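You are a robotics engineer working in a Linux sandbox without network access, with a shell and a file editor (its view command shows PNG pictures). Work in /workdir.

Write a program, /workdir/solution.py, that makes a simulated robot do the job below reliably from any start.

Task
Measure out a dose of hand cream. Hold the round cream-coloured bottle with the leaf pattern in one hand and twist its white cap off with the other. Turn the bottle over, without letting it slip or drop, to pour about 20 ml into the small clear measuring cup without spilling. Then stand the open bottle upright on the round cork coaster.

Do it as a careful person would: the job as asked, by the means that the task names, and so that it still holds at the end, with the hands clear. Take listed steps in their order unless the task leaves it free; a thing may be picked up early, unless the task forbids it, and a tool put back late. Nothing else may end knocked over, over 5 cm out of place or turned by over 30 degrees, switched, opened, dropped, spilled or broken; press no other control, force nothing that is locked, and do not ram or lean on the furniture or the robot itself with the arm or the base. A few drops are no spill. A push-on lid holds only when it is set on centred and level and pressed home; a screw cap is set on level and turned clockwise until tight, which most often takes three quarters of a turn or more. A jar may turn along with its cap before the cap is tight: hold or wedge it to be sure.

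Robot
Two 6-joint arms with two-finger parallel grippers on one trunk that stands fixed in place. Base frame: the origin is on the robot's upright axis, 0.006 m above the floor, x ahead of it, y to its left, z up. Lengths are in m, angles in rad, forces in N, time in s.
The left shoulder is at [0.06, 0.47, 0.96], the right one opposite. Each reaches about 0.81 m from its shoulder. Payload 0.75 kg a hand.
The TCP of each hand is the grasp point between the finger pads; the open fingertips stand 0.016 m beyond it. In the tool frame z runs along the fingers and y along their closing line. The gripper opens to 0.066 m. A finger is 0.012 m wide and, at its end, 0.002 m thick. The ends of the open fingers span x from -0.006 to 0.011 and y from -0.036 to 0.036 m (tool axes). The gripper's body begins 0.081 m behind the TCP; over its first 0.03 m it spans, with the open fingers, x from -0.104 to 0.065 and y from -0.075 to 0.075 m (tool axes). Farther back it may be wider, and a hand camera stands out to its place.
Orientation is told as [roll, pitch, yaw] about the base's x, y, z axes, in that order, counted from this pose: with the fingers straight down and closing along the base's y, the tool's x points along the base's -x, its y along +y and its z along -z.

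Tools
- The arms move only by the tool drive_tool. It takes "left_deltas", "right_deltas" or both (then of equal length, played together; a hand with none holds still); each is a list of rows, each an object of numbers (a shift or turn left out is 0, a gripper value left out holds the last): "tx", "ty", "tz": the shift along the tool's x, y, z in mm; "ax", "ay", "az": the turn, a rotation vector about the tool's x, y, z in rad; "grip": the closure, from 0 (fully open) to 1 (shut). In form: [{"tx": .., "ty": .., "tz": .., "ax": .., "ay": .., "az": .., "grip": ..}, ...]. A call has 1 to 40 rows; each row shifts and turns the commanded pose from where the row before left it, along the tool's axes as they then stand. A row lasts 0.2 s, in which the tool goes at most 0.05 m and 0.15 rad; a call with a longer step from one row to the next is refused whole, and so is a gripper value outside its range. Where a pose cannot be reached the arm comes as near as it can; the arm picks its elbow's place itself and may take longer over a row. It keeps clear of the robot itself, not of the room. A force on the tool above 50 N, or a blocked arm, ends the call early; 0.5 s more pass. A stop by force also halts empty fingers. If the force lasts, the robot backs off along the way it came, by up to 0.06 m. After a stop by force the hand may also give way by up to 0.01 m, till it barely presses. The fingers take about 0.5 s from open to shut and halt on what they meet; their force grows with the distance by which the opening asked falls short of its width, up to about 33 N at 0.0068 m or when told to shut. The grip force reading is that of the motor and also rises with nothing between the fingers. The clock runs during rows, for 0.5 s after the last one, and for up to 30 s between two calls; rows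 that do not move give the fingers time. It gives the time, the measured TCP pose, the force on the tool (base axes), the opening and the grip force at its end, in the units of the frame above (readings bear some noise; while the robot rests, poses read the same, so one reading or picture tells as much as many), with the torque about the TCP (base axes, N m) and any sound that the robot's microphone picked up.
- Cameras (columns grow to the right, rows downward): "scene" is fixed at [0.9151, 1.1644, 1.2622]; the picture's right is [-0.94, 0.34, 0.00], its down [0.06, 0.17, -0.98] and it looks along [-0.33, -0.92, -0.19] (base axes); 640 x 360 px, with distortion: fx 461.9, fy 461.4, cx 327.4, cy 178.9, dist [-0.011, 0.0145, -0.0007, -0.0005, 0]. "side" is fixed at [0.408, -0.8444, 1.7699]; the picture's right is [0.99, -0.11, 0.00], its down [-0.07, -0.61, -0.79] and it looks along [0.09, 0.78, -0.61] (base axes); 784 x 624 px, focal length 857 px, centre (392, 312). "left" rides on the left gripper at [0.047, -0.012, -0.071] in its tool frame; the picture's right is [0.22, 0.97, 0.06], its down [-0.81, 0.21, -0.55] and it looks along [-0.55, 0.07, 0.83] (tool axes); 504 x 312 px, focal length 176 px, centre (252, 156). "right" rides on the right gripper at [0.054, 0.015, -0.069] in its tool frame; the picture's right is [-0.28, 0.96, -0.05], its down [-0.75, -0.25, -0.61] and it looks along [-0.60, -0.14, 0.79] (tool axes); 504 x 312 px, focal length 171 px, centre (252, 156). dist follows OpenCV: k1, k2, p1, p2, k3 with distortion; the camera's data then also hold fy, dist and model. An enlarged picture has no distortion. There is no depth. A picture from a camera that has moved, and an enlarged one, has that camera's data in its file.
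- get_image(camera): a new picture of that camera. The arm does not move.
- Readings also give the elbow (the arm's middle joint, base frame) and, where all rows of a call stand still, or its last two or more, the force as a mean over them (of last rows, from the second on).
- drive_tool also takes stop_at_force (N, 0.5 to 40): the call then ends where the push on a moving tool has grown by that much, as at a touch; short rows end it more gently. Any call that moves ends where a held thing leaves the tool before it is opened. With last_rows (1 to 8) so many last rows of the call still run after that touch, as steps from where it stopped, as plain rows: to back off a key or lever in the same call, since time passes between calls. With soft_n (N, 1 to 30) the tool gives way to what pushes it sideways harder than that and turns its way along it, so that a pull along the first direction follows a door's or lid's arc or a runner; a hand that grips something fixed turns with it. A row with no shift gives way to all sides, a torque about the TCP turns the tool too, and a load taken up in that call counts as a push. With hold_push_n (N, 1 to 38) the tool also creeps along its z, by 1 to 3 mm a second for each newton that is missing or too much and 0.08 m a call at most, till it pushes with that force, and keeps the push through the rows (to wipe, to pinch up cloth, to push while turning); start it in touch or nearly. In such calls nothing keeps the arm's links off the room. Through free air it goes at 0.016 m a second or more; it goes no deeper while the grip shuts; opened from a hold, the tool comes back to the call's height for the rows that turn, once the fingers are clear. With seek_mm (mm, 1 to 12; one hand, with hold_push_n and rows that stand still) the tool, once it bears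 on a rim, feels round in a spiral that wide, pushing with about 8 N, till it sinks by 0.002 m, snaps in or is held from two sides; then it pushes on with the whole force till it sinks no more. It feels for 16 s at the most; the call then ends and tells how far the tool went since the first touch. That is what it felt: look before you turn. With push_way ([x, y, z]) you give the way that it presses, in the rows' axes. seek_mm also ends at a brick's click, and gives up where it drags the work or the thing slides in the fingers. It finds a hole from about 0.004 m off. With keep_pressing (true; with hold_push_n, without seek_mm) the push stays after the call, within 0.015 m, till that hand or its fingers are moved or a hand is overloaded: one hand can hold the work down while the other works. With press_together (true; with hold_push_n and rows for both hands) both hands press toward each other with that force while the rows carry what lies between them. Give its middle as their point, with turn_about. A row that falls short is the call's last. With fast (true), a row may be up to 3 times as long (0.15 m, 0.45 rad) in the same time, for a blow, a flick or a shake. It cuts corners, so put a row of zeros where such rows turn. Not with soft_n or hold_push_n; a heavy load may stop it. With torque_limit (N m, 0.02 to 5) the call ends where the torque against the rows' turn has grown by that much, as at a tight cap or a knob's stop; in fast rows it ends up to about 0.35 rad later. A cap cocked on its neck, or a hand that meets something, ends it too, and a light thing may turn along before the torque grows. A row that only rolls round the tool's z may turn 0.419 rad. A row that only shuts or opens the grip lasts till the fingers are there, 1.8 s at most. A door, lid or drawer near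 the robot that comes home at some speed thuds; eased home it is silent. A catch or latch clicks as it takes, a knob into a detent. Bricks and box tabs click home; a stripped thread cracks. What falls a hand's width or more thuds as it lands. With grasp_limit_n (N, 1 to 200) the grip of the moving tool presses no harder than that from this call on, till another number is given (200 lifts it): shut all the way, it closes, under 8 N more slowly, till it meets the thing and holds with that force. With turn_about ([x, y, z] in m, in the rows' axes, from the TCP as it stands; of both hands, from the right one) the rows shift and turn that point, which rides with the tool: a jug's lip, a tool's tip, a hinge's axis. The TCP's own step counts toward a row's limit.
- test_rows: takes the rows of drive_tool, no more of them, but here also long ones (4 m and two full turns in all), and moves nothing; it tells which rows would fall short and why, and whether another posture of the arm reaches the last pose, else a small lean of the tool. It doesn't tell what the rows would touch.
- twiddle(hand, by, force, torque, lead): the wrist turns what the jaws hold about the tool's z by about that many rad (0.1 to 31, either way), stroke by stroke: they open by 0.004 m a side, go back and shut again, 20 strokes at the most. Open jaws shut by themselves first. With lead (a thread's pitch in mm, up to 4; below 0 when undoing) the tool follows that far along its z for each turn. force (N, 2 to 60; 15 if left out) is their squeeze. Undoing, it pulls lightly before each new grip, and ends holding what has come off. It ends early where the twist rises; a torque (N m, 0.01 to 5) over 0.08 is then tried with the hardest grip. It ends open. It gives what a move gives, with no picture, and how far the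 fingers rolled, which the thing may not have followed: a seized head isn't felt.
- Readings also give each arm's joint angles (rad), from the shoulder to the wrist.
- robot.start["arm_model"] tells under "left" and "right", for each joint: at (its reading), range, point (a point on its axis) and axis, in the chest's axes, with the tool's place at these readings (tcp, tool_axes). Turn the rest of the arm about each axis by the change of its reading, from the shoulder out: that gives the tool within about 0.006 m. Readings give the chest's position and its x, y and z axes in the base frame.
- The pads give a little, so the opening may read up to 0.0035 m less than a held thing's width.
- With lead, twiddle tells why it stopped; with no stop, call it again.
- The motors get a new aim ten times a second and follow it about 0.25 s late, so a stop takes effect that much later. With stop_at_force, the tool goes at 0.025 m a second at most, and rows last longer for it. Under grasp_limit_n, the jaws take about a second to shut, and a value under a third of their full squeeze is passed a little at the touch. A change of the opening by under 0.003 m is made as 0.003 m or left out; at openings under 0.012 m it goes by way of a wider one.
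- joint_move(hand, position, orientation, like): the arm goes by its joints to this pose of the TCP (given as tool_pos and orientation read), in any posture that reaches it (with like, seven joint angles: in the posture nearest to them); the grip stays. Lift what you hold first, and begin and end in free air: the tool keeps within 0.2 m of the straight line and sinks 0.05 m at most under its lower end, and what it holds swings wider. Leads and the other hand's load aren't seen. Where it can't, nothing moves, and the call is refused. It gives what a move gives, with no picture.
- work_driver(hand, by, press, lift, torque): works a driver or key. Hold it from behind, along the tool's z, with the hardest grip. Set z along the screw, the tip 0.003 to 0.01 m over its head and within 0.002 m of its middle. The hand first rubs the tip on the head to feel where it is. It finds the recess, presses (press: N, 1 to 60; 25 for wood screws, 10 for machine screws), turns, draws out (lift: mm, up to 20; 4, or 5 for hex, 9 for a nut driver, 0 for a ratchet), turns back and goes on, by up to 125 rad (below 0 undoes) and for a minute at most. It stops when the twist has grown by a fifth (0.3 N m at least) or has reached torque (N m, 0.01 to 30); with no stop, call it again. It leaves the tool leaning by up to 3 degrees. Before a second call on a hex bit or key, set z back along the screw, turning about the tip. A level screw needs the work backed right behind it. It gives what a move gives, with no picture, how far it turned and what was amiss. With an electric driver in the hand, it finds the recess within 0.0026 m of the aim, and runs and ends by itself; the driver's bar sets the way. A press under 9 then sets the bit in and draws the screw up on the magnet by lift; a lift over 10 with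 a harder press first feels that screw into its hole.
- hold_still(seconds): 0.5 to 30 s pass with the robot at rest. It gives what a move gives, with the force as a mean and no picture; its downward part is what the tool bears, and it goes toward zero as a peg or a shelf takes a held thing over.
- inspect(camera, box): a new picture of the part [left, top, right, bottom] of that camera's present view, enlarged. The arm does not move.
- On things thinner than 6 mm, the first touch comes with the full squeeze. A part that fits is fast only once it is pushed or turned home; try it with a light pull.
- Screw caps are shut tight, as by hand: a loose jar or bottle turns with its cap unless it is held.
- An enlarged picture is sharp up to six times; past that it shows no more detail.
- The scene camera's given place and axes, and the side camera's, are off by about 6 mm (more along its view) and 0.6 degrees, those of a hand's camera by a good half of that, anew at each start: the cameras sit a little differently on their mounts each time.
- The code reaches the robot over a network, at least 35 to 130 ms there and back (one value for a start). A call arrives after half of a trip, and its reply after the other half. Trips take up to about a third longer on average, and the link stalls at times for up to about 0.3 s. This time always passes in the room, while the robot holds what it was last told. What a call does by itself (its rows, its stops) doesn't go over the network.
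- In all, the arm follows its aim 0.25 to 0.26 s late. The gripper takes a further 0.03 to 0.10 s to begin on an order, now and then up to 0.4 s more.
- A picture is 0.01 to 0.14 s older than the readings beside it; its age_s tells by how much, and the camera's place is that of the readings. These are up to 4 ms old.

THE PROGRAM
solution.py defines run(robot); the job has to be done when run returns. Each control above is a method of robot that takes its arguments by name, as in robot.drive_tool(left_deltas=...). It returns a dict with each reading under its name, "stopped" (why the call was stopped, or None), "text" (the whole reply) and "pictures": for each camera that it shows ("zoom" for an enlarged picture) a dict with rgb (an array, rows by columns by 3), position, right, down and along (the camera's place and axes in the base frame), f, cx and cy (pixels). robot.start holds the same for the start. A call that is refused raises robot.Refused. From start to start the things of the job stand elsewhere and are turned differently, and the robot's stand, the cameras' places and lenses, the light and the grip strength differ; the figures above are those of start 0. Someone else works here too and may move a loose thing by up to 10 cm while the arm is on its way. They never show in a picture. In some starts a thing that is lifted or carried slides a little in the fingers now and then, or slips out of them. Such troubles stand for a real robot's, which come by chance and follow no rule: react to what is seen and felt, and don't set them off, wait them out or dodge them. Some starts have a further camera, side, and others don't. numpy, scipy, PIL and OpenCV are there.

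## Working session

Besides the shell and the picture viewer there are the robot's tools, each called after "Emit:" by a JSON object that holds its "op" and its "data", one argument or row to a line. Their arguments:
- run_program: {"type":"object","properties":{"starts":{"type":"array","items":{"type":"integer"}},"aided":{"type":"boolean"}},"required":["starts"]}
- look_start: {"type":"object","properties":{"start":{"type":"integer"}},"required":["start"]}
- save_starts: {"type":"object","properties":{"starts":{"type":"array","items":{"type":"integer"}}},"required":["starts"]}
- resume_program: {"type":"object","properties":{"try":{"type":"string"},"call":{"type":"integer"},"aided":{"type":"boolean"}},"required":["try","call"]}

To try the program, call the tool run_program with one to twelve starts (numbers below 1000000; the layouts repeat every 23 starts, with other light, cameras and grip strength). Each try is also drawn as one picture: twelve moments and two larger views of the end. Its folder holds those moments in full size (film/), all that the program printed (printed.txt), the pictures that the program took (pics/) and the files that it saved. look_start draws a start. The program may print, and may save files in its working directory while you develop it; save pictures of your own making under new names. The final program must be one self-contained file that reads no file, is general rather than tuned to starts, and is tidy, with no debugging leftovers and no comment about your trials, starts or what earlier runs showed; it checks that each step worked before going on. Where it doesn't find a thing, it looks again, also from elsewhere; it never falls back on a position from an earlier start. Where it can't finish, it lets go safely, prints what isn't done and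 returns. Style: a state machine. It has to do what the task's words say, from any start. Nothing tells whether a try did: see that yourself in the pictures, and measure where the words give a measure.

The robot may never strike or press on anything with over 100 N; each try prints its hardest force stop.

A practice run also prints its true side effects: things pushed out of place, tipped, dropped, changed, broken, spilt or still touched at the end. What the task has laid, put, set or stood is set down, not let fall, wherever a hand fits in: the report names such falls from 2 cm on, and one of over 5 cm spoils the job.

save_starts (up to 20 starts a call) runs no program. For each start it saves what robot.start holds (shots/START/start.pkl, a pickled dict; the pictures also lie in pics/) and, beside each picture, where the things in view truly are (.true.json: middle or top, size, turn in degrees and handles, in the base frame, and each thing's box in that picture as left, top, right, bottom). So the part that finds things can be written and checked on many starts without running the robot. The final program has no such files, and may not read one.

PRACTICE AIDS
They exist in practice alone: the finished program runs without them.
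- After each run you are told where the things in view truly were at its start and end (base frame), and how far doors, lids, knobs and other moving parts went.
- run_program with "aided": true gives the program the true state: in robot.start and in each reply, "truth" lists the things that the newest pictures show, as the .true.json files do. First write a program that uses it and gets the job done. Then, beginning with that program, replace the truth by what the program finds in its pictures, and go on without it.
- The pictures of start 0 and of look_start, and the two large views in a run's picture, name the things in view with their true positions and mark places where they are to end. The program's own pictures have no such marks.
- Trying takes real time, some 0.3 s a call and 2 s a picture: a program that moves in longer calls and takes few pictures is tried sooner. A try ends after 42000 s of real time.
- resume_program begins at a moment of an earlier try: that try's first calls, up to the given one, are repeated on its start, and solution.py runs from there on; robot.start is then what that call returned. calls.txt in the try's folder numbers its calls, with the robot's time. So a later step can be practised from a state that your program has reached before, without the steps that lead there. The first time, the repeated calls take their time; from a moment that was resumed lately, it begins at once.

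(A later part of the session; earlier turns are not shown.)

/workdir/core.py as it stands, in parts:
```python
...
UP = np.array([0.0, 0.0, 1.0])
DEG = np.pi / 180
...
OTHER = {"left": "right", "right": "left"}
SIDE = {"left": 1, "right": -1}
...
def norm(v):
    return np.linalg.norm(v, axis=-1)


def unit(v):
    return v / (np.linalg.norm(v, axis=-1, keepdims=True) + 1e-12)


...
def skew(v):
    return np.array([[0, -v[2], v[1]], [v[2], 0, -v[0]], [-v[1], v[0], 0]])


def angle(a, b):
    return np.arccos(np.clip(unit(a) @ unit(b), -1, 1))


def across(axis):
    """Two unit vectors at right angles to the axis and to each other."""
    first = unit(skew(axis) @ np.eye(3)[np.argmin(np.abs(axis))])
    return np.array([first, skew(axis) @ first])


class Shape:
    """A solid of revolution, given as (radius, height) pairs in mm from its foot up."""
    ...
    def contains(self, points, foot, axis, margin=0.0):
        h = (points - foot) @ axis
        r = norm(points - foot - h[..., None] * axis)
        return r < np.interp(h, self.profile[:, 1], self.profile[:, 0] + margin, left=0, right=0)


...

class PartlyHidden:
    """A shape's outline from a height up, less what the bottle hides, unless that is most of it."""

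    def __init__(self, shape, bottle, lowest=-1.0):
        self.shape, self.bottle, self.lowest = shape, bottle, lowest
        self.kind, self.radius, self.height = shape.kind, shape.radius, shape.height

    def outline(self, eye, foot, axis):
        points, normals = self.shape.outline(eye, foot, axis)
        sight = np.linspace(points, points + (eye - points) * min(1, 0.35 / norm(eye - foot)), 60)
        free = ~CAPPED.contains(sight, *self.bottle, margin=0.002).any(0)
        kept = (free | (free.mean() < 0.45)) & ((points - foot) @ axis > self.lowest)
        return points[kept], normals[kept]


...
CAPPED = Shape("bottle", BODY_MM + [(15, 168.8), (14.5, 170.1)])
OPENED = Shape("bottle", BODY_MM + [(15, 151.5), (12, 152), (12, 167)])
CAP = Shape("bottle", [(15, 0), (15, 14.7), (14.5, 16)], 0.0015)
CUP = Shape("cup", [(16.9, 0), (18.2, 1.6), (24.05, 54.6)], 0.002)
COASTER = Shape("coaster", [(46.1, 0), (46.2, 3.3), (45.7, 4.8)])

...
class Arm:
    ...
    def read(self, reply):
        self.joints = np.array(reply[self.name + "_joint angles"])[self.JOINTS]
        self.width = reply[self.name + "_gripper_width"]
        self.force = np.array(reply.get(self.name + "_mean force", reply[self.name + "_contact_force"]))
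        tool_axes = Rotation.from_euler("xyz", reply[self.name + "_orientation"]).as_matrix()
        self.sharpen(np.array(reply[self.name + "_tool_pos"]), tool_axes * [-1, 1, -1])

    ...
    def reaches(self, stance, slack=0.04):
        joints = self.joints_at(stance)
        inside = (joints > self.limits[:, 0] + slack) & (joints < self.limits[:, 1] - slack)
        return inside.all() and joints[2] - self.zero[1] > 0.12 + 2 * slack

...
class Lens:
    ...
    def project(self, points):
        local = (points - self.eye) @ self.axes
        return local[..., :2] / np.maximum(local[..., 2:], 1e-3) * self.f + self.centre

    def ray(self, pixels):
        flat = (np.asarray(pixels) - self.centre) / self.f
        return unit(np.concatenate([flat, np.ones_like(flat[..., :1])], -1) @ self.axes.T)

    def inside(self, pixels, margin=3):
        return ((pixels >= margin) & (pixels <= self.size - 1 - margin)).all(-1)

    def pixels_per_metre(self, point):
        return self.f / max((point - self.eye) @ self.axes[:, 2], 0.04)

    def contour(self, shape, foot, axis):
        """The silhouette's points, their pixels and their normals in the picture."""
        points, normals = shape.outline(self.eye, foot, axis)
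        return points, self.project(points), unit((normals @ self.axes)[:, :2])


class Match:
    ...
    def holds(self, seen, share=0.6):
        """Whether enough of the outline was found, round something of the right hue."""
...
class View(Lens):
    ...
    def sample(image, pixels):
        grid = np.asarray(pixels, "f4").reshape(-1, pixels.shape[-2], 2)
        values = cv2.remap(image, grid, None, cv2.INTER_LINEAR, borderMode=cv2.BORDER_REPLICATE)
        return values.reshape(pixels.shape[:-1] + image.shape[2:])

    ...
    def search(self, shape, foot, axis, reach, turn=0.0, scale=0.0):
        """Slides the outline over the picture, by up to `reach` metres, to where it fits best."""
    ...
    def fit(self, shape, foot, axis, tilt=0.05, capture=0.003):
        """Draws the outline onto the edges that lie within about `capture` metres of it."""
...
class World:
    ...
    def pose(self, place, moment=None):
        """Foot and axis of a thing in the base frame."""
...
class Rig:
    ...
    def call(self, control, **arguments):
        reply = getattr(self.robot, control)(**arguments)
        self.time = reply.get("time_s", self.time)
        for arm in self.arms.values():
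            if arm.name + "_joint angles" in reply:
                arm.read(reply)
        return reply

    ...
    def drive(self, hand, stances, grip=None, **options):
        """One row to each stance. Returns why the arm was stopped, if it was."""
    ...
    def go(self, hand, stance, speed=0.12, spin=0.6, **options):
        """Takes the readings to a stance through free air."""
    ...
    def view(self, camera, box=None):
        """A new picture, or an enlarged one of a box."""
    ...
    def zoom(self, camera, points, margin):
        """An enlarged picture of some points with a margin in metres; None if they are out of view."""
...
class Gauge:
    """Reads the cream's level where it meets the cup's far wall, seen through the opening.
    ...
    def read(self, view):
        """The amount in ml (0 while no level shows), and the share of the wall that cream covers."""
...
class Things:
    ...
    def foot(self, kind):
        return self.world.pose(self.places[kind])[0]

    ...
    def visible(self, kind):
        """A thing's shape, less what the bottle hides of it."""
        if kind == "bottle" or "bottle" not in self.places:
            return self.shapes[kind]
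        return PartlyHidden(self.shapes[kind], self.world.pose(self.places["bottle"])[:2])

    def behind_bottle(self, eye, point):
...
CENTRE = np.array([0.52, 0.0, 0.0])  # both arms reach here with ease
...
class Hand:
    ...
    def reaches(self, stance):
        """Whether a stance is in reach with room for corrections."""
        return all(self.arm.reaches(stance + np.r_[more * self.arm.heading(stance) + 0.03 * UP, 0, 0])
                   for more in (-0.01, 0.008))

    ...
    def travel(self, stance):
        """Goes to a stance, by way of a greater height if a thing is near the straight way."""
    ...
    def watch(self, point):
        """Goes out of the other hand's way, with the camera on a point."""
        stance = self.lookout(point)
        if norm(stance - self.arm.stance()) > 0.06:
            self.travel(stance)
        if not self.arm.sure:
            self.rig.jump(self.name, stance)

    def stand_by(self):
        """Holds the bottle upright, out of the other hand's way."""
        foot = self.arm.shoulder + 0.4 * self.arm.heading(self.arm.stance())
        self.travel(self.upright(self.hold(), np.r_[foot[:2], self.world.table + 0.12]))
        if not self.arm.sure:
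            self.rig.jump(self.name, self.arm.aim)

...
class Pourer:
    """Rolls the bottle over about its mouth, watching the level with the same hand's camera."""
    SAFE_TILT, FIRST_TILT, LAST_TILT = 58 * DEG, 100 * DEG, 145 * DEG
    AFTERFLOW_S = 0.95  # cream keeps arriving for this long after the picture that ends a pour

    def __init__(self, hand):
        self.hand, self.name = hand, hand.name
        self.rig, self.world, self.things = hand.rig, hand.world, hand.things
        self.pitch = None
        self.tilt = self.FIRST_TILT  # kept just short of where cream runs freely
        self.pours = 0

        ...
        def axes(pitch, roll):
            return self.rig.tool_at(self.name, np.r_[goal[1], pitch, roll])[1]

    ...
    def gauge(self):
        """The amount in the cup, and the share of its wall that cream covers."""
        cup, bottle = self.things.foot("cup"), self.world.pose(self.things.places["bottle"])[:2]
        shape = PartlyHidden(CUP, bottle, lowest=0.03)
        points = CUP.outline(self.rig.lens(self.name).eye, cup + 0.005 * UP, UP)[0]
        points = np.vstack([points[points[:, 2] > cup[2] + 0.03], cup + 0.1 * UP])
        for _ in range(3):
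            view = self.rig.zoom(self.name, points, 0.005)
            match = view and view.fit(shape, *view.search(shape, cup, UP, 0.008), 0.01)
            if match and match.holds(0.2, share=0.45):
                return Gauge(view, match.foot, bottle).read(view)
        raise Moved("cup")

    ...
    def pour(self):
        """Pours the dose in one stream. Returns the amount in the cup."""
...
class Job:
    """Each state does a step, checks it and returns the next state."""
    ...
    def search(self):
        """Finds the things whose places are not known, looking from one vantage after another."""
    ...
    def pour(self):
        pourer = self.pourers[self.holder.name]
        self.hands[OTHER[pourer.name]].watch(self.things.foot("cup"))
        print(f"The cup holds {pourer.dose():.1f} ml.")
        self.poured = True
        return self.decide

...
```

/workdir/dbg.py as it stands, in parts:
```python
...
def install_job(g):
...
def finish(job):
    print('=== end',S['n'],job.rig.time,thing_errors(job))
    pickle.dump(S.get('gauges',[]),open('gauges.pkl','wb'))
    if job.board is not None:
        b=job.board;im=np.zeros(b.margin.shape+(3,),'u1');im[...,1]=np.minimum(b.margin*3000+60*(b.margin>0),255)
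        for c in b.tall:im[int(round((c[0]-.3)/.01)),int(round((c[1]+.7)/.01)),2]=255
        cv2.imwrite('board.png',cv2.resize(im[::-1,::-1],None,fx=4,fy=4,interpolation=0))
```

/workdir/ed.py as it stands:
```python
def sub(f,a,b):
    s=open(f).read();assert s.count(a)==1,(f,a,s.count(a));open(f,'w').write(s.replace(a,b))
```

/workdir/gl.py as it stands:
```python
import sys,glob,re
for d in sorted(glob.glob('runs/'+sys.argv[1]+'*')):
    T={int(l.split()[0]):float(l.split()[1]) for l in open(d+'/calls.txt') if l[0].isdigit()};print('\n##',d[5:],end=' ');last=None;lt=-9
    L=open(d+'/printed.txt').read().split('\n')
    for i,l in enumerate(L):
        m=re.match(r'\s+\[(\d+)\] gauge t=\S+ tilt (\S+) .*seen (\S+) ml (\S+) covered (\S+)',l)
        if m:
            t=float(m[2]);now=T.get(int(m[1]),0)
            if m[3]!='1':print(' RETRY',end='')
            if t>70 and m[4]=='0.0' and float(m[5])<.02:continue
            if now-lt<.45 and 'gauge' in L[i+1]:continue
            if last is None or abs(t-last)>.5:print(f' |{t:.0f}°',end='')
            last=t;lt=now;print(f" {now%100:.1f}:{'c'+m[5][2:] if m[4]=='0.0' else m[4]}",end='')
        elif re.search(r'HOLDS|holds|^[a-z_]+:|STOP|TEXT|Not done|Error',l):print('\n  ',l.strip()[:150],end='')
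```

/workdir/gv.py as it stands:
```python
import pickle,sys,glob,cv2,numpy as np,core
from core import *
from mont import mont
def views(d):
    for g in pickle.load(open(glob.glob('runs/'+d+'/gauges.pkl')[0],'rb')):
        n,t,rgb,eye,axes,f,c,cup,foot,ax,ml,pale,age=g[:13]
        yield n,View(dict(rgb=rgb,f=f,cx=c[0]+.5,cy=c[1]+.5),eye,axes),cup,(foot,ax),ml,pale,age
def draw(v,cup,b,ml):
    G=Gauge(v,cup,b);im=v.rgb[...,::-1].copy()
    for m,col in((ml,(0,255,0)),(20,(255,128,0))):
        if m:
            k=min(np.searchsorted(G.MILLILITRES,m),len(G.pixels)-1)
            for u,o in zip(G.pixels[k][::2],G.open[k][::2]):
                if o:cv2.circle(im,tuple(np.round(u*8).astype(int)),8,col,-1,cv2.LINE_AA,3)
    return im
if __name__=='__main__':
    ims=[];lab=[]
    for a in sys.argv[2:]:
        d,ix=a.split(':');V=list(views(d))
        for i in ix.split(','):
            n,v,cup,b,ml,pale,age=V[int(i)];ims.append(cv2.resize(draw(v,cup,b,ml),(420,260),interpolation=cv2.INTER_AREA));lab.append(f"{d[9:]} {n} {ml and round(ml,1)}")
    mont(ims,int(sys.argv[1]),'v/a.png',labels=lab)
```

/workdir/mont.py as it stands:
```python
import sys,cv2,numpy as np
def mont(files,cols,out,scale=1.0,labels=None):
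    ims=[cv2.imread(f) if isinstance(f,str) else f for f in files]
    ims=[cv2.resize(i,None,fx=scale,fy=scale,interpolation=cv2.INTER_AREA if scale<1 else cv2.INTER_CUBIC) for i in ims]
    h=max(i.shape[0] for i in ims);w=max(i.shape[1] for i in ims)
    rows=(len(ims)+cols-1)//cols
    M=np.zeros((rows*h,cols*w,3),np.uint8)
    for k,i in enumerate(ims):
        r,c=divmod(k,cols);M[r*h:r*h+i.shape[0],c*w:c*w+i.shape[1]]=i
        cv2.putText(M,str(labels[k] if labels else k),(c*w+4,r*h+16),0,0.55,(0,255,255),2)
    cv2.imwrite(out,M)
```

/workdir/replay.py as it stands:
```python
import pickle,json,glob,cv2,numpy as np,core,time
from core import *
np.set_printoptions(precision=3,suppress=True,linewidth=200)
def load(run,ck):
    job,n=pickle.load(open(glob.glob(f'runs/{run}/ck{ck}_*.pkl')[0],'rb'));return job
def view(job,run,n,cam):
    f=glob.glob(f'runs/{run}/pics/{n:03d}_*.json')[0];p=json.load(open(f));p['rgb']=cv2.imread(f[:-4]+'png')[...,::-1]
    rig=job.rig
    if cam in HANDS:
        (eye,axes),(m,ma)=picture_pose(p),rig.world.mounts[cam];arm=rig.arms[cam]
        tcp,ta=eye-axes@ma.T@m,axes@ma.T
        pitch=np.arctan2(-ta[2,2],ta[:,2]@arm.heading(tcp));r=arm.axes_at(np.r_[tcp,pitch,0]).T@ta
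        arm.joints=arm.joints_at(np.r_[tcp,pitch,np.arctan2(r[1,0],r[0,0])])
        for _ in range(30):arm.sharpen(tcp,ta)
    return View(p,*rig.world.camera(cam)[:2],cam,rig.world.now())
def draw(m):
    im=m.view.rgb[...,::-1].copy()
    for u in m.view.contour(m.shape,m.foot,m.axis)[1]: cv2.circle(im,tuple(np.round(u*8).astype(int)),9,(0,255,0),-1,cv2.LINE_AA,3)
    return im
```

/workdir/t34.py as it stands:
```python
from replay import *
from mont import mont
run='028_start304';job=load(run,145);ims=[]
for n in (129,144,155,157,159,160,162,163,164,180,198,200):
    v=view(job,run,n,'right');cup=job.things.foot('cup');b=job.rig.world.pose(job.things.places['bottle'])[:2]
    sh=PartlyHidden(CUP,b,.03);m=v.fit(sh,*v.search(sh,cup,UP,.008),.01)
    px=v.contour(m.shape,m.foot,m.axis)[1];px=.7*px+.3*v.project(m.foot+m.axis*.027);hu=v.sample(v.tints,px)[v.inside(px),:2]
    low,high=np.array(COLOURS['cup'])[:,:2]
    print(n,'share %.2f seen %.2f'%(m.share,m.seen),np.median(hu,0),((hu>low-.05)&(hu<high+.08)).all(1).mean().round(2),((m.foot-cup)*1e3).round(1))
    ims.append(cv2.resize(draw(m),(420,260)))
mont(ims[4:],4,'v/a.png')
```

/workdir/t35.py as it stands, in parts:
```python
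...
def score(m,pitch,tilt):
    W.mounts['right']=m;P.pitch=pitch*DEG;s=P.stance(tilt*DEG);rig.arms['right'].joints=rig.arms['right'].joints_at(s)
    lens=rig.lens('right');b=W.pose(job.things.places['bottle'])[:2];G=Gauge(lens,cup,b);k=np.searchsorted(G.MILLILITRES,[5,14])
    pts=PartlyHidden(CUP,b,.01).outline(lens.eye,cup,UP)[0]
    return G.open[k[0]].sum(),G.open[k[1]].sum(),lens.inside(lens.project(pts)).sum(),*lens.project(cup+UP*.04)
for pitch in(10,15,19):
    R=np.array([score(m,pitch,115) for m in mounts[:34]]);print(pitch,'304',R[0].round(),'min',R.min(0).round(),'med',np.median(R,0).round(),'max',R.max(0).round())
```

View /workdir/v/a.png

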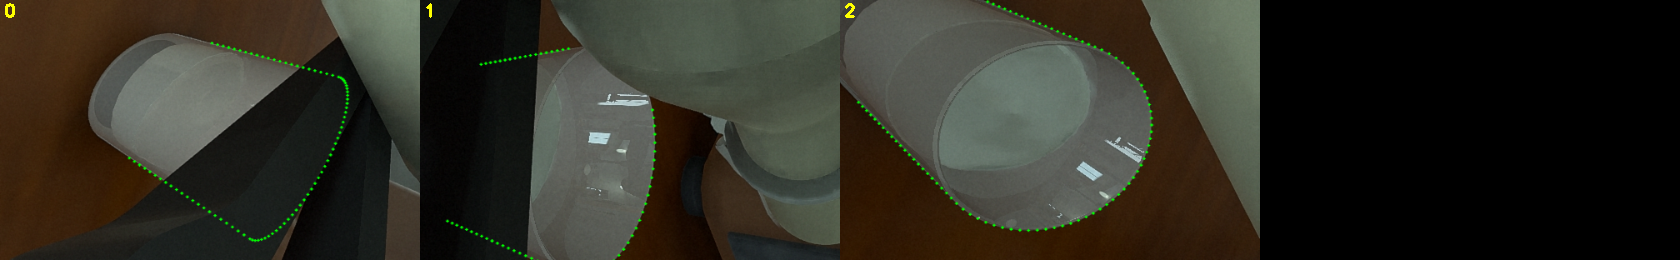

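```bash
cd /workdir && cat > /tmp/e.py <<'EOF'
from ed import sub
sub('src/a_geometry.py','''    """A shape's outline from a height up, less what the bottle hides, unless that is most of it."""

    def __init__(self, shape, bottle, lowest=-1.0):
        self.shape, self.bottle, self.lowest = shape, bottle, lowest
''','''    """A shape's outline from a height up, less what a bottle hides, so long as enough is left."""

    def __init__(self, shape, bottle, pose, enough=0.45, lowest=-1.0):
        self.shape, self.bottle, self.pose, self.enough, self.lowest = shape, bottle, pose, enough, lowest
''')
sub('src/a_geometry.py','''        free = ~CAPPED.contains(sight, *self.bottle, margin=0.002).any(0)
        kept = (free | (free.mean() < 0.45)) &''','''        free = ~self.bottle.contains(sight, *self.pose, margin=0.0015).any(0)
        kept = (free | (free.mean() < self.enough)) &''')
sub('src/a_geometry.py','''CUP = Shape("cup", [(16.9, 0), (18.2, 1.6), (24.05, 54.6)], 0.002)
''','''CUP, CLOSE_CUP = (Shape("cup", [(16.9, 0), (18.2, 1.6), (24.05, 54.6)], step) for step in (0.002, 0.001))
''')
sub('src/g_scene.py','''        return PartlyHidden(self.shapes[kind], self.world.pose(self.places["bottle"])[:2])
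''','''        pose = self.world.pose(self.places["bottle"])[:2]
        return PartlyHidden(self.shapes[kind], self.shapes["bottle"], pose)
''')
sub('src/j_pour.py','''PartlyHidden(CUP, bottle, lowest=0.03)''','''PartlyHidden(CLOSE_CUP, OPENED, bottle, enough=0.2, lowest=0.028)''')
sub('src/j_pour.py','''            if match and match.holds(0.2, share=0.45):
''','''            if match and match.holds(0.2, share=0.45) and view.apart(match.foot, cup) < 0.012:
''')
sub('src/c_view.py','''    def pixels_per_metre(self, point):''','''    def apart(self, point, other):
        """The distance between two points across the line of sight."""
        return norm(np.cross(other - point, unit(point - self.eye)))

    def pixels_per_metre(self, point):''')
EOF
python3 -c "exec(open('/tmp/e.py').read())"; grep -n "\.ray(" src/*.py; cat src/[a-k]_*.py > core.py
sed -i 's/PartlyHidden(CUP,b,.01)/PartlyHidden(CLOSE_CUP,OPENED,b,.2,.028)/; s/lens.inside(lens.project(pts)).sum(),/lens.inside(lens.project(pts)).sum(),100*lens.inside(lens.project(pts)).mean(),/; s/mounts\[:34\]/mounts/; s/score(m,pitch,115) for m in mounts/score(m,pitch,t) for t in(100,112,122) for m in mounts/' t35.py; python3 t35.py | tail -3
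sed -i 's/PartlyHidden(CUP,b,.03)/PartlyHidden(CLOSE_CUP,OPENED,b,.2,.028)/' t34.py rg.py; python3 t34.py | tail -7
```

```text
10 304 [ 15.  24.  59.  50. 210. 293.] min [  0.  18.  34.  34. 169. 242.] med [ 29.  33.  73.  59. 213. 279.] max [ 41.  41. 143. 100. 252. 310.]
15 304 [ 21.  31.  48.  47. 213. 284.] min [ 13.  14.  15.  19. 174. 235.] med [ 30.  29.  75.  76. 217. 272.] max [ 41.  41. 116. 100. 255. 301.]
19 304 [ 25.  25.  38.  43. 216. 278.] min [ 15.  13.   5.   7. 178. 230.] med [ 25.  24.  76. 100. 220. 266.] max [ 39.  32. 103. 100. 258. 295.]
160 share 1.00 seen 0.34 [0.092 0.   ] 1.0 [-0.4  0.4  0.8]
162 share 1.00 seen 0.27 [ 0.09 -0.  ] 1.0 [-0.3  0.4  0.5]
163 share 1.00 seen 0.27 [ 0.093 -0.   ] 1.0 [-0.4  0.5  0.6]
164 share 1.00 seen 0.27 [0.09 0.  ] 1.0 [-0.4  0.5  0.6]
180 share 1.00 seen 0.33 [0.089 0.003] 1.0 [-0.3  0.1  0.5]
198 share 1.00 seen 0.38 [0.087 0.   ] 1.0 [-0.3  0.4  0.6]
200 share 1.00 seen 0.35 [0.084 0.003] 1.0 [-0.5  0.1  0.7]
```

```bash
cd /workdir && cat > t38.py <<'EOF'
from replay import *
from gv import views
from mont import mont
class Rim:
    kind,height='cup',CUP.height
    def __init__(s,r):s.radius=r
    def outline(self, eye, foot, axis):
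        turns = np.arange(0, 360, 4) * DEG
        spokes = np.column_stack([np.cos(turns), np.sin(turns)]) @ across(axis)
        points = foot + self.height * axis + self.radius * spokes
        return points, unit(np.cross(spokes @ skew(axis), points - eye))
if __name__=='__main__':
  V={'top':lambda b:PartlyHidden(CLOSE_CUP,OPENED,b,.2,.028),'rim':lambda b:PartlyHidden(Rim(.02405),OPENED,b,.2),'rim23.8':lambda b:PartlyHidden(Rim(.0238),OPENED,b,.2)}
  rng=np.random.default_rng(0);F=[]
  for d in sorted(glob.glob('runs/02[3-8]*/gauges.pkl')):
    L=list(views(d[5:-11]))
    F+=[(d[5:-11],)+x for x in L[::-4] if angle(x[3][1],UP)>.6]
  R={k:[] for k in V};ims=[]
  for d,n,v,cup,b,*_ in F:
    e=rng.normal(size=3)*.002;e2=unit(rng.normal(size=3)*[1,1,0])*.025
    for k,f in V.items():
        sh=f(b);m=v.fit(sh,*v.search(sh,cup+e,UP,.008),.01)
        N=len(sh.outline(v.eye,m.foot,UP)[0]);far=unit((cup-v.eye)*[1,1,0])*.02+UP*.03
        up=v.project(cup+far+UP*.001)-v.project(cup+far);dz=(v.project(m.foot+far)-v.project(cup+far))@up/(up@up)
        m2=v.fit(sh,*v.search(sh,cup+e2,UP,.008),.01)
        if k=='rim' and(not m.holds(.25,.55) or abs(dz)>1):print(k,d,n,round(m.share,2),round(dz,1));ims.append(cv2.resize(draw(m),(420,260)))
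        R[k].append((m.share,m.seen,m.seen*N,dz,m2.holds(.2,.45) and v.apart(m2.foot,cup+e2)<.012))
  print(len(F))
  if ims:mont(ims[:8],4,'v/a.png')
  for k,r in R.items():
    r=np.array(r);print(k,'share',np.percentile(r[:,0],[0,2,10,50]).round(2),'seen',np.percentile(r[:,1],[0,2,10,50]).round(2),'n',np.percentile(r[:,2],[0,2,10]).round(),'dz',np.percentile(r[:,3],[0,2,50,98,100]).round(1),'false',r[:,4].mean().round(2))
EOF
python3 t38.py | tail -14
```

```text
rim 026_start240 228 0.58 -1.0
301
top share [0.77 0.79 0.89 0.99] seen [0.37 0.52 0.79 0.98] n [32. 56. 73.] dz [-0.1 -0.   0.   0.   0.1] false 0.02
rim share [0.58 0.74 0.82 0.95] seen [0.42 0.57 0.74 0.93] n [33. 37. 48.] dz [-1.  -0.   0.   0.5  0.7] false 0.0
rim23.8 share [0.58 0.74 0.82 0.94] seen [0.46 0.57 0.75 0.93] n [28. 39. 48.] dz [-1.1 -0.1  0.   0.6  0.7] false 0.0
```

```bash
cd /workdir && sed -i 's/PartlyHidden(CLOSE_CUP,OPENED,b,.2,.028)/PartlyHidden(Rim(.02405),OPENED,b,.45)/; s/^from replay import \*/from replay import *\nfrom t38 import Rim/' t35.py; python3 t35.py | tail -3; python3 -c "
import cv2;i=cv2.imread('v/a.png');cv2.imwrite('v/a.png',i[:,:420])"
```

```text
10 304 [ 15.  24.  42.  56. 210. 293.] min [  0.  18.  24.  39. 169. 242.] med [ 29.  33.  54.  72. 213. 279.] max [ 41.  41.  88. 100. 252. 310.]
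15 304 [ 21.  31.  39.  58. 213. 284.] min [ 13.  14.  20.  34. 174. 235.] med [ 30.  29.  53.  81. 217. 272.] max [ 41.  41.  74. 100. 255. 301.]
19 304 [ 25.  25.  39.  64. 216. 278.] min [ 15.  13.  18.  34. 178. 230.] med [ 25.  24.  54. 100. 220. 266.] max [ 39.  32.  67. 100. 258. 295.]
```

View /workdir/v/a.png

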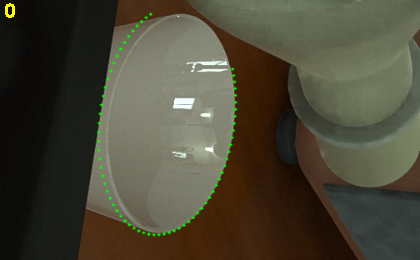

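```bash
cd /workdir && cat > /tmp/e.py <<'EOF'
from ed import sub
sub('src/a_geometry.py','''class PartlyHidden:
    """A shape's outline from a height up, less what a bottle hides, so long as enough is left."""

    def __init__(self, shape, bottle, pose, enough=0.45, lowest=-1.0):
        self.shape, self.bottle, self.pose, self.enough, self.lowest = shape, bottle, pose, enough, lowest
''','''class Rim:
    """The circle round the top of a clear shape that is widest there."""

    def __init__(self, shape):
        self.kind, self.radius, self.height = shape.kind, shape.radius, shape.height

    def outline(self, eye, foot, axis):
        turns = np.arange(0, 360, 4) * DEG
        spokes = np.column_stack([np.cos(turns), np.sin(turns)]) @ across(axis)
        points = foot + self.height * axis + self.radius * spokes
        return points, unit(np.cross(spokes @ skew(axis), points - eye))


class PartlyHidden:
    """A shape's outline less what a bottle at a pose hides, unless that is most of it."""

    def __init__(self, shape, bottle, pose):
        self.shape, self.bottle, self.pose = shape, bottle, pose
''')
sub('src/a_geometry.py','''        kept = (free | (free.mean() < self.enough)) & ((points - foot) @ axis > self.lowest)
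''','''        kept = free | (free.mean() < 0.45)
''')
sub('src/a_geometry.py','''margin=0.0015''','margin=0.002')
sub('src/a_geometry.py','''CUP, CLOSE_CUP = (Shape("cup", [(16.9, 0), (18.2, 1.6), (24.05, 54.6)], step) for step in (0.002, 0.001))
''','''CUP = Shape("cup", [(16.9, 0), (18.2, 1.6), (24.05, 54.6)], 0.002)
''')
sub('src/j_pour.py','''PartlyHidden(CLOSE_CUP, OPENED, bottle, enough=0.2, lowest=0.028)''','''PartlyHidden(Rim(CUP), OPENED, bottle)''')
sub('src/c_view.py','''    def ray(self, pixels):
        flat = (np.asarray(pixels) - self.centre) / self.f
        return unit(np.concatenate([flat, np.ones_like(flat[..., :1])], -1) @ self.axes.T)

''','')
sub('src/j_pour.py','AFTERFLOW_S = 0.95 ','AFTERFLOW_S = 1.15 ')
EOF
python3 -c "exec(open('/tmp/e.py').read())"; cat src/[a-k]_*.py > core.py
sed -i 's/PartlyHidden(CLOSE_CUP,OPENED,b,.2,.028)/PartlyHidden(Rim(CUP),OPENED,b)/' t34.py rg.py; python3 t34.py | tail -7;  for a in "0" "1 g"; do python3 fake.py $a 2>&1 | grep "TROU\|UNRE\|Error" | head -3; done
cat > dev_cal.py <<'EOF'
import sys; sys.path.insert(0,'/workdir')
import core,dbg,os
from core import *
dbg.install_job(vars(core))
START=int(os.getcwd().split('start')[-1])
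CAL={30:0,53:0,76:0,99:20,122:20,145:20,168:20}
def dump(job):
    rig,h=job.rig,job.holder
    if CAL[START]:core.DOSE_ML=CAL[START];pour(job)
    else:job.hands[OTHER[h.name]].watch(CENTRE)
    h.stand_by()
    for p in(-8,-4,0,4,8):
        s=np.r_[.3,.12*SIDE[h.name],rig.world.table+.2,p*DEG,0]
        if h.reaches(s):break
    h.travel(s);s[4]=-SIDE[h.name]*172*DEG;rig.go(h.name,s);print('DUMP',p,angle(rig.world.pose(job.things.places['bottle'])[1],UP)/DEG)
    for k in range(3):
        rig.call('hold_still',seconds=14);rig.zoom('scene',job.things.foot('bottle')-np.outer([0,.3],UP),.02)
        a=h.arm.aim;rig.drive(h.name,[a+[0,0,.025*(j%2),0,0] for j in range(1,9)],fast=True)
    rig.call('hold_still',seconds=3)
    s[4]=0;rig.go(h.name,s)
if START in CAL:pour=Job.pour;Job.pour=dump
def run(robot):
    job=Job(robot)
    try: job.run()
    finally: dbg.finish(job);print(' '*3000)
EOF
cp dev_cal.py solution.py
```

```text
160 share 0.96 seen 0.49 [0.101 0.004] 1.0 [ 0.7 -0.3 -0.2]
162 share 0.96 seen 0.48 [0.1   0.004] 1.0 [ 0.6 -0.1 -0.1]
163 share 0.96 seen 0.48 [ 0.1   -0.001] 1.0 [ 0.7 -0.1 -0.2]
164 share 1.00 seen 0.50 [0.101 0.006] 1.0 [ 0.6 -0.  -0.1]
180 share 0.97 seen 0.47 [0.074 0.006] 1.0 [ 0.8 -2.6 -2.6]
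198 share 1.00 seen 0.56 [0.076 0.009] 1.0 [ 1.1 -2.5 -2.8]
200 share 0.97 seen 0.51 [0.065 0.008] 1.0 [ 0.9 -2.8 -2.8]
```

Emit:
{"op": "run_program", "data": {
  "starts": [30,53,76,99,122,145,168,304],
  "aided": true
}}

```text
start 30: the simulator could not run this start; take another

start 53: the simulator could not run this start; take another

start 76: the program ran to its end; ended at 198 s after 118 calls; force stops 0; side effects: spilled 61 ml or g; cream pump is still touched; something was spilt; picture: runs/029_start76/film.png
truly, at the start (base frame, m): hand cream bottle middle [0.434, -0.044, 0.96], turned 22.0 degrees; measuring cup middle [0.741, -0.198, 0.903], turned 148.0 degrees; cork coaster middle [0.545, 0.021, 0.878], turned 15.0 degrees; lid middle [0.434, -0.044, 1.039], turned 22.0 degrees
truly, at the end (base frame, m): hand cream bottle middle [0.31, -0.128, 1.074], turned 26.0 degrees; measuring cup middle [0.741, -0.198, 0.903], turned 148.0 degrees; cork coaster middle [0.545, 0.021, 0.878], turned 15.0 degrees; lid middle [0.435, 0.159, 0.884], turned -154.0 degrees
truly, parts that move: second sideboard drawer slides from 0 (shut) to 288 (open) mm: 0 at the start, 0 to 0 on the way, 0 at the end; third sideboard drawer slides from 0 (shut) to 288 (open) mm: 0 at the start, 0 to 0 on the way, 0 at the end; lantern switch turns from -7 (shut) to 7 (open) degrees: -7 at the start, -7 to -7 on the way, -7 at the end; first sideboard drawer slides from 0 (shut) to 288 (open) mm: 0 at the start, 0 to 0 on the way, 0 at the end

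start 99: the program ran to its end; ended at 228 s after 182 calls; force stops 0; side effects: spilled 87 ml or g; cream pump is still touched; something was spilt; picture: runs/029_start99/film.png
truly, at the start (base frame, m): hand cream bottle middle [0.434, -0.044, 0.96], turned 22.0 degrees; measuring cup middle [0.741, -0.199, 0.903], turned 148.0 degrees; cork coaster middle [0.545, 0.021, 0.878], turned 15.0 degrees; lid middle [0.434, -0.044, 1.039], turned 22.0 degrees; rechargeable lantern middle [0.422, 0.555, 0.991], turned -72.0 degrees; lantern switch middle [0.375, 0.541, 0.911], turned to -7.0 degrees (shut -7.0, open 7.0); lantern dock middle [0.598, 0.501, 0.886], turned -84.0 degrees
truly, at the end (base frame, m): hand cream bottle middle [0.314, -0.13, 1.075], turned 25.0 degrees; measuring cup middle [0.741, -0.199, 0.903], turned 148.0 degrees; cork coaster middle [0.545, 0.021, 0.878], turned 15.0 degrees; lid middle [0.438, 0.158, 0.884], turned -156.0 degrees
truly, parts that move: lantern switch turns from -7 (shut) to 7 (open) degrees: -7 at the start, -7 to -7 on the way, -7 at the end; second sideboard drawer slides from 0 (shut) to 288 (open) mm: 0 at the start, 0 to 0 on the way, 0 at the end; third sideboard drawer slides from 0 (shut) to 288 (open) mm: 0 at the start, 0 to 0 on the way, 0 at the end; first sideboard drawer slides from 0 (shut) to 288 (open) mm: 0 at the start, 0 to 0 on the way, 0 at the end; radio volume knob turns from 0 (shut) to 270 (open) degrees: 0 at the start, 0 to 0 on the way, 0 at the end; radio tuning knob turns from 0 (shut) to 270 (open) degrees: 0 at the start, 0 to 0 on the way, 0 at the end

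start 122: the program ran to its end; ended at 229 s after 196 calls; force stops 0; side effects: spilled 76 ml or g; cream pump is still touched; something was spilt; picture: runs/029_start122/film.png
truly, at the start (base frame, m): hand cream bottle middle [0.434, -0.044, 0.96], turned 22.0 degrees; measuring cup middle [0.741, -0.198, 0.903], turned 148.0 degrees; cork coaster middle [0.545, 0.021, 0.878], turned 15.0 degrees; lid middle [0.434, -0.044, 1.039], turned 22.0 degrees; rechargeable lantern middle [0.422, 0.556, 0.991], turned -72.0 degrees; lantern switch middle [0.375, 0.541, 0.911], turned to -7.0 degrees (shut -7.0, open 7.0); lantern dock middle [0.598, 0.501, 0.886], turned -84.0 degrees
truly, at the end (base frame, m): hand cream bottle middle [0.313, -0.129, 1.072], turned 26.0 degrees; measuring cup middle [0.741, -0.198, 0.903], turned 148.0 degrees; cork coaster middle [0.545, 0.021, 0.878], turned 15.0 degrees; lid middle [0.434, 0.159, 0.884], turned -156.0 degrees
truly, parts that move: lantern switch turns from -7 (shut) to 7 (open) degrees: -7 at the start, -7 to -7 on the way, -7 at the end; second sideboard drawer slides from 0 (shut) to 288 (open) mm: 0 at the start, 0 to 0 on the way, 0 at the end; third sideboard drawer slides from 0 (shut) to 288 (open) mm: 0 at the start, 0 to 0 on the way, 0 at the end; first sideboard drawer slides from 0 (shut) to 288 (open) mm: 0 at the start, 0 to 0 on the way, 0 at the end; radio volume knob turns from 0 (shut) to 270 (open) degrees: 0 at the start, 0 to 0 on the way, 0 at the end; radio tuning knob turns from 0 (shut) to 270 (open) degrees: 0 at the start, 0 to 0 on the way, 0 at the end

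start 145: the program ran to its end; ended at 239 s after 278 calls; force stops 0; side effects: none; picture: runs/029_start145/film.png
truly, at the start (base frame, m): hand cream bottle middle [0.434, -0.044, 0.96], turned 22.0 degrees; measuring cup middle [0.741, -0.198, 0.903], turned 148.0 degrees; cork coaster middle [0.545, 0.021, 0.878], turned 15.0 degrees; lid middle [0.434, -0.044, 1.039], turned 22.0 degrees; rechargeable lantern middle [0.422, 0.556, 0.991], turned -72.0 degrees; lantern switch middle [0.375, 0.541, 0.911], turned to -7.0 degrees (shut -7.0, open 7.0); lantern dock middle [0.598, 0.501, 0.886], turned -84.0 degrees
truly, at the end (base frame, m): hand cream bottle middle [0.458, -0.044, 0.96], turned 20.0 degrees; measuring cup middle [0.741, -0.198, 0.903], turned 148.0 degrees; cork coaster middle [0.545, 0.021, 0.878], turned 15.0 degrees; lid middle [0.435, 0.157, 0.884], turned -157.0 degrees
truly, parts that move: lantern switch turns from -7 (shut) to 7 (open) degrees: -7 at the start, -7 to -7 on the way, -7 at the end; second sideboard drawer slides from 0 (shut) to 288 (open) mm: 0 at the start, 0 to 0 on the way, 0 at the end; third sideboard drawer slides from 0 (shut) to 288 (open) mm: 0 at the start, 0 to 0 on the way, 0 at the end; first sideboard drawer slides from 0 (shut) to 288 (open) mm: 0 at the start, 0 to 0 on the way, 0 at the end; radio volume knob turns from 0 (shut) to 270 (open) degrees: 0 at the start, 0 to 0 on the way, 0 at the end; radio tuning knob turns from 0 (shut) to 270 (open) degrees: 0 at the start, 0 to 0 on the way, 0 at the end

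start 168: the program ran to its end; ended at 233 s after 196 calls; force stops 0; side effects: spilled 70 ml or g; cream pump is still touched; something was spilt; picture: runs/029_start168/film.png
truly, at the start (base frame, m): hand cream bottle middle [0.434, -0.044, 0.96], turned 22.0 degrees; measuring cup middle [0.741, -0.199, 0.903], turned 148.0 degrees; cork coaster middle [0.545, 0.021, 0.878], turned 15.0 degrees; lid middle [0.434, -0.044, 1.039], turned 22.0 degrees; rechargeable lantern middle [0.422, 0.555, 0.991], turned -72.0 degrees; lantern switch middle [0.375, 0.541, 0.911], turned to -7.0 degrees (shut -7.0, open 7.0); lantern dock middle [0.598, 0.501, 0.886], turned -84.0 degrees
truly, at the end (base frame, m): hand cream bottle middle [0.31, -0.13, 1.079], turned 24.0 degrees; measuring cup middle [0.741, -0.199, 0.903], turned 148.0 degrees; cork coaster middle [0.545, 0.021, 0.878], turned 15.0 degrees; lid middle [0.446, 0.153, 0.884], turned -159.0 degrees
truly, parts that move: lantern switch turns from -7 (shut) to 7 (open) degrees: -7 at the start, -7 to -7 on the way, -7 at the end; second sideboard drawer slides from 0 (shut) to 288 (open) mm: 0 at the start, 0 to 0 on the way, 0 at the end; third sideboard drawer slides from 0 (shut) to 288 (open) mm: 0 at the start, 0 to 0 on the way, 0 at the end; first sideboard drawer slides from 0 (shut) to 288 (open) mm: 0 at the start, 0 to 0 on the way, 0 at the end; radio volume knob turns from 0 (shut) to 270 (open) degrees: 0 at the start, 0 to 0 on the way, 0 at the end; radio tuning knob turns from 0 (shut) to 270 (open) degrees: 0 at the start, 0 to 0 on the way, 0 at the end

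start 304: the program ran to its end; ended at 180 s after 199 calls; force stops 0; side effects: none; picture: runs/029_start304/film.png
truly, at the start (base frame, m): hand cream bottle middle [0.625, -0.26, 0.963], turned 53.0 degrees; measuring cup middle [0.757, -0.367, 0.907], turned -131.0 degrees; cork coaster middle [0.602, -0.125, 0.881], turned 111.0 degrees; rechargeable lantern middle [0.522, 0.377, 0.994], turned -100.0 degrees; lantern switch middle [0.474, 0.386, 0.914], turned to -7.0 degrees (shut -7.0, open 7.0); lid middle [0.625, -0.26, 1.042], turned 53.0 degrees
truly, at the end (base frame, m): hand cream bottle middle [0.602, -0.123, 0.968], turned 64.0 degrees; measuring cup middle [0.757, -0.367, 0.907], turned -131.0 degrees; cork coaster middle [0.602, -0.125, 0.881], turned 111.0 degrees; lid middle [0.436, 0.16, 0.887], turned -96.0 degrees; rechargeable lantern middle [0.522, 0.377, 0.994], turned -100.0 degrees; lantern switch middle [0.474, 0.386, 0.914], turned to -7.0 degrees (shut -7.0, open 7.0)
truly, parts that move: lantern switch turns from -7 (shut) to 7 (open) degrees: -7 at the start, -7 to -7 on the way, -7 at the end; second sideboard drawer slides from 0 (shut) to 288 (open) mm: 0 at the start, 0 to 0 on the way, 0 at the end; third sideboard drawer slides from 0 (shut) to 288 (open) mm: 0 at the start, 0 to 0 on the way, 0 at the end; first sideboard drawer slides from 0 (shut) to 288 (open) mm: 0 at the start, 0 to 0 on the way, 0 at the end; radio volume knob turns from 0 (shut) to 270 (open) degrees: 0 at the start, 0 to 0 on the way, 0 at the end
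```

```bash
cd /workdir && python3 gl.py 029 | cut -c1-420; grep -h DUMP runs/029*/printed.txt; ls runs/029_start76/pics | tail -6 | tr '\n' ' '
```

```text
## 029_start122  |53° 26.5:c01 |116° 49.2:c08 49.7:0.1 50.3:2.5 50.8:4.9 51.4:7.2 51.9:9.8 52.4:12.2 52.9:14.2 53.0:14.3 |53° 56.7:18.4
   The cup holds 18.4 ml.
## 029_start145  |52° 22.5:c00 |116° 41.4:c14 42.0:c11 42.6:c04 43.1:0.6 43.6:1.6 44.1:3.9 44.7:6.0 45.2:7.8 45.7:8.8 46.2:10.4 46.7:12.2 47.2:13.2 47.5:14.3
   dump: Moved('cup')
   [205] TEXT right hand out of reach, approached as far as the arm can: row 6 (row 6: the arm can't take that pose from this posture; short by 0.012 m a
   recover: Trouble('out of reach') |52° 61.2:c50 |114° 66.4:17.2 66.6:17.2 |52° 70.0:c50 |113° 74.9:17.0 75.0:17.0 |53° 78.6:c42
   dump: Trouble('no cream shows in the cup') RETRY 86.7:c41
   dump: Trouble('no cream shows in the cup') 94.6:c50
   dump: Trouble('no cream shows in the cup') 2.6:c45
   dump: Trouble('no cream shows in the cup') 10.6:c43
   dump: Trouble('no cream shows in the cup') 18.4:c52
   dump: Trouble('no cream shows in the cup')
   Not done: pouring the dose, standing the bottle on the coaster.
## 029_start168  |52° 29.9:c00 |116° 50.7:c02 |116° 51.8:c06 52.3:c15 52.8:2.2 53.3:4.6 53.8:6.7 54.3:8.7 54.9:10.0 55.5:11.8 56.0:12.9 56.4:14.7 |51° 60.2:20.3
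   The cup holds 20.3 ml.
DUMP -8 173.01057529076397
DUMP -8 173.1407483077415
DUMP -8 172.8840573808434
DUMP -8 172.26714704214461
DUMP -8 172.15069609513927
DUMP -8 173.5335317192267
130_zoom.json 130_zoom.png 134_zoom.json 134_zoom.png 138_zoom.json 138_zoom.png Traceback (most recent call last):
  File "/workdir/gl.py", line 3, in <module>
    T={int(l.split()[0]):float(l.split()[1]) for l in open(d+'/calls.txt') if l[0].isdigit()};print('\n##',d[5:],end=' ');last=None;lt=-9
                                                      ~~~~^^^^^^^^^^^^^^^^
FileNotFoundError: [Errno 2] No such file or directory: 'runs/029_start30/calls.txt'
```

View /workdir/runs/029_start76/film.png

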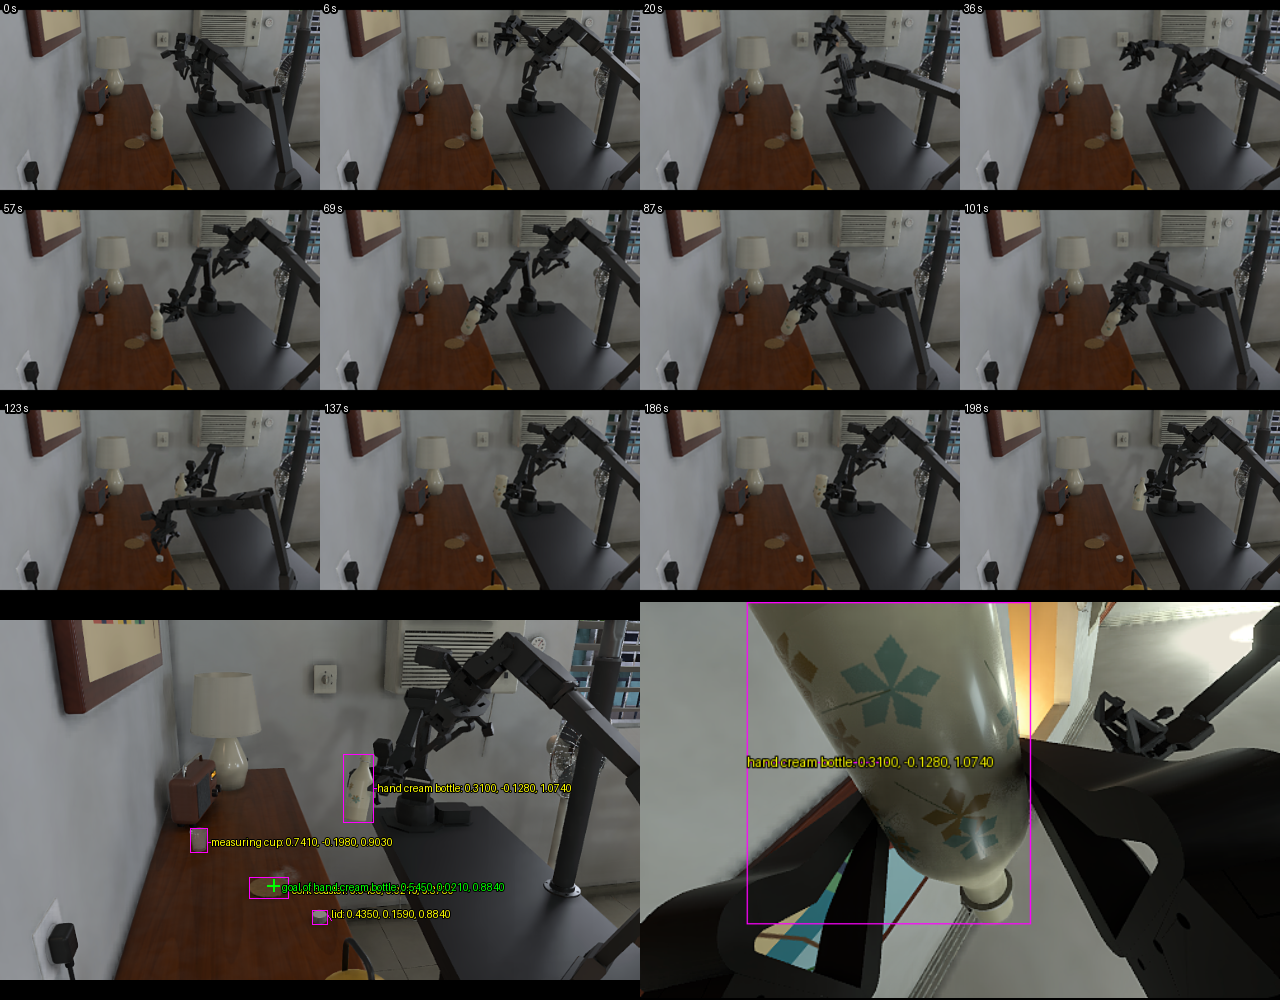

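```bash
cd /workdir && rm -rf runs/029_start30 runs/029_start53; python3 gl.py 029 | tail -n +19 | cut -c1-300; ls -d runs/02[45]*; for d in runs/02[45]*; do echo $d $(grep -c . $d/calls.txt) $(grep -h "HOLDS\|holds" $d/printed.txt) $(ls $d/pics | grep png | tail -3); done; cat runs/025*/solution.py | sed -n 5,32p
```

```text
## 029_start76 
## 029_start99  |54° 27.1:c00 |114° 48.3:c06 49.1:c07 49.6:0.5 50.2:4.7 50.7:7.9 51.2:11.8 51.5:13.5 |52° 55.1:19.7
   The cup holds 19.7 ml.
runs/02[45]*ls: cannot access 'runs/02[45]*': No such file or directory
grep: runs/02[45]*/calls.txt: No such file or directory
grep: runs/02[45]*/printed.txt: No such file or directory
ls: cannot access 'runs/02[45]*/pics': No such file or directory
cat: 'runs/025*/solution.py': No such file or directory
```

```bash
cd /workdir && grep -n "gauge t\|^dump\|^recover\|=== " runs/029_start145/printed.txt | awk '/^[0-9]*:dump/{c++} c<3' | tail -22 | cut -c1-130; python3 - <<'EOF'
from gv import *
V=list(views('029_start145'));print([(i,v[0]) for i,v in enumerate(V)][-16:])
EOF
```

```text
155:   [193] gauge t=141.3 tilt 115.5 mouth [  0.  -1. 110.] seen 1 ml 13.0 covered 0.64 wall 1559
156:   [194] gauge t=141.3 tilt 115.5 mouth [  0.  -1. 110.] seen 1 ml 13.1 covered 0.64 wall 1569
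157:   [195] gauge t=141.3 tilt 115.5 mouth [  0.  -1. 110.] seen 1 ml 13.2 covered 0.64 wall 1580
158:   [196] gauge t=141.3 tilt 115.5 mouth [  0.  -1. 110.] seen 1 ml 13.2 covered 0.67 wall 1590
159:   [197] gauge t=141.3 tilt 115.5 mouth [  0.  -1. 110.] seen 1 ml 14.2 covered 0.67 wall 1602
160:   [198] gauge t=141.3 tilt 115.5 mouth [  0.  -1. 110.] seen 1 ml 14.3 covered 0.74 wall 1614
162:dump: Moved('cup')
163:=== recover call 204 t=150.9 wall 1903 bottle [ 0.707 -0.169  1.018] true-est [-4. -2. -3.] tilt 53/53 | cup [ 0.745 -0.196  0
165:recover: Trouble('out of reach')
166:=== recover call 205 t=153.2 wall 2047 bottle [ 0.609 -0.22   1.051] true-est [-5.  0. -3.] tilt 34/34 | cup [ 0.745 -0.196  0
169:=== pour call 209 t=156.9 wall 2202 bottle [ 0.414 -0.3    1.101] true-est [-4. -2. -3.] tilt 2/3 | cup [ 0.745 -0.196  0.906]
171:   [212] gauge t=161.0 tilt 52.4 mouth [ -2. -21. 198.] seen 1 ml 0.0 covered 0.50 wall 2399
176:   [219] gauge t=166.4 tilt 114.5 mouth [ -3.   1. 107.] seen 1 ml 17.2 covered 0.74 wall 2567
177:   [220] gauge t=166.4 tilt 114.4 mouth [ -3.   1. 107.] seen 1 ml 17.2 covered 0.74 wall 2573
179:   [224] gauge t=169.8 tilt 52.4 mouth [ -2. -23. 199.] seen 1 ml 0.0 covered 0.50 wall 2732
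184:   [230] gauge t=174.8 tilt 113.0 mouth [ -2.   2. 103.] seen 1 ml 17.0 covered 0.74 wall 2870
185:   [231] gauge t=174.8 tilt 113.0 mouth [ -2.   2. 103.] seen 1 ml 17.0 covered 0.74 wall 2876
187:   [235] gauge t=178.4 tilt 52.6 mouth [ -4. -24. 201.] seen 1 ml 0.0 covered 0.42 wall 3044
188:dump: Trouble('no cream shows in the cup')
189:=== recover call 235 t=178.4 wall 3044 bottle [ 0.706 -0.169  1.026] true-est [-4. -1. -3.] tilt 52/53 | cup [ 0.745 -0.196  0
192:=== pour call 238 t=182.3 wall 3213 bottle [ 0.418 -0.297  1.094] true-est [-5. -2. -3.] tilt 2/2 | cup [ 0.745 -0.196  0.906]
194:   [242] gauge t=186.4 tilt 52.6 mouth [ -3. -25. 200.] seen 2 ml 0.0 covered 0.41 wall 3342
[(69, 195), (70, 196), (71, 197), (72, 198), (73, 212), (74, 219), (75, 220), (76, 224), (77, 230), (78, 231), (79, 235), (80, 242), (81, 248), (82, 254), (83, 260), (84, 266)]
```

```bash
cd /workdir && sed -n 161p runs/029_start145/printed.txt; cat > t39.py <<'EOF'
from replay import *
from gv import views
from mont import mont
V=list(views('029_start145'));ims=[]
for i in(0,72,73,74,76,80,82,84):
    n,v,cup,b,*_=V[i];sh=PartlyHidden(Rim(CUP),OPENED,b);m=v.fit(sh,cup,UP,.01)
    G=Gauge(v,cup,b);im=draw(m)
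    for u,o in zip(G.pixels[np.searchsorted(G.MILLILITRES,17)],G.open[np.searchsorted(G.MILLILITRES,17)]):
        if o:cv2.circle(im,tuple(u.round().astype(int)),1,(255,0,0),-1)
    px=v.contour(m.shape,m.foot,m.axis)[1];px=.7*px+.3*v.project(m.foot+m.axis*.027);hu=v.sample(v.tints,px)[v.inside(px),:2]
    print(n,round(m.share,2),round(m.seen,2),np.median(hu,0));ims.append(cv2.resize(im,(420,260)))
mont(ims,4,'v/a.png')
EOF
python3 t39.py
```

```text
   [201] spot right cup share 1.00 seen 1.00 surprise 0.8 doubt 1.0 moved [ 0.2 -0.2 -0.5]
105 0.54 0.54 [0.123 0.028]
198 0.98 0.98 [0.027 0.035]
212 0.5 0.5 [0.105 0.045]
219 0.98 0.98 [0.025 0.035]
224 0.49 0.49 [0.096 0.047]
242 0.46 0.46 [0.061 0.048]
254 0.49 0.49 [0.094 0.049]
266 0.49 0.49 [0.107 0.046]
```

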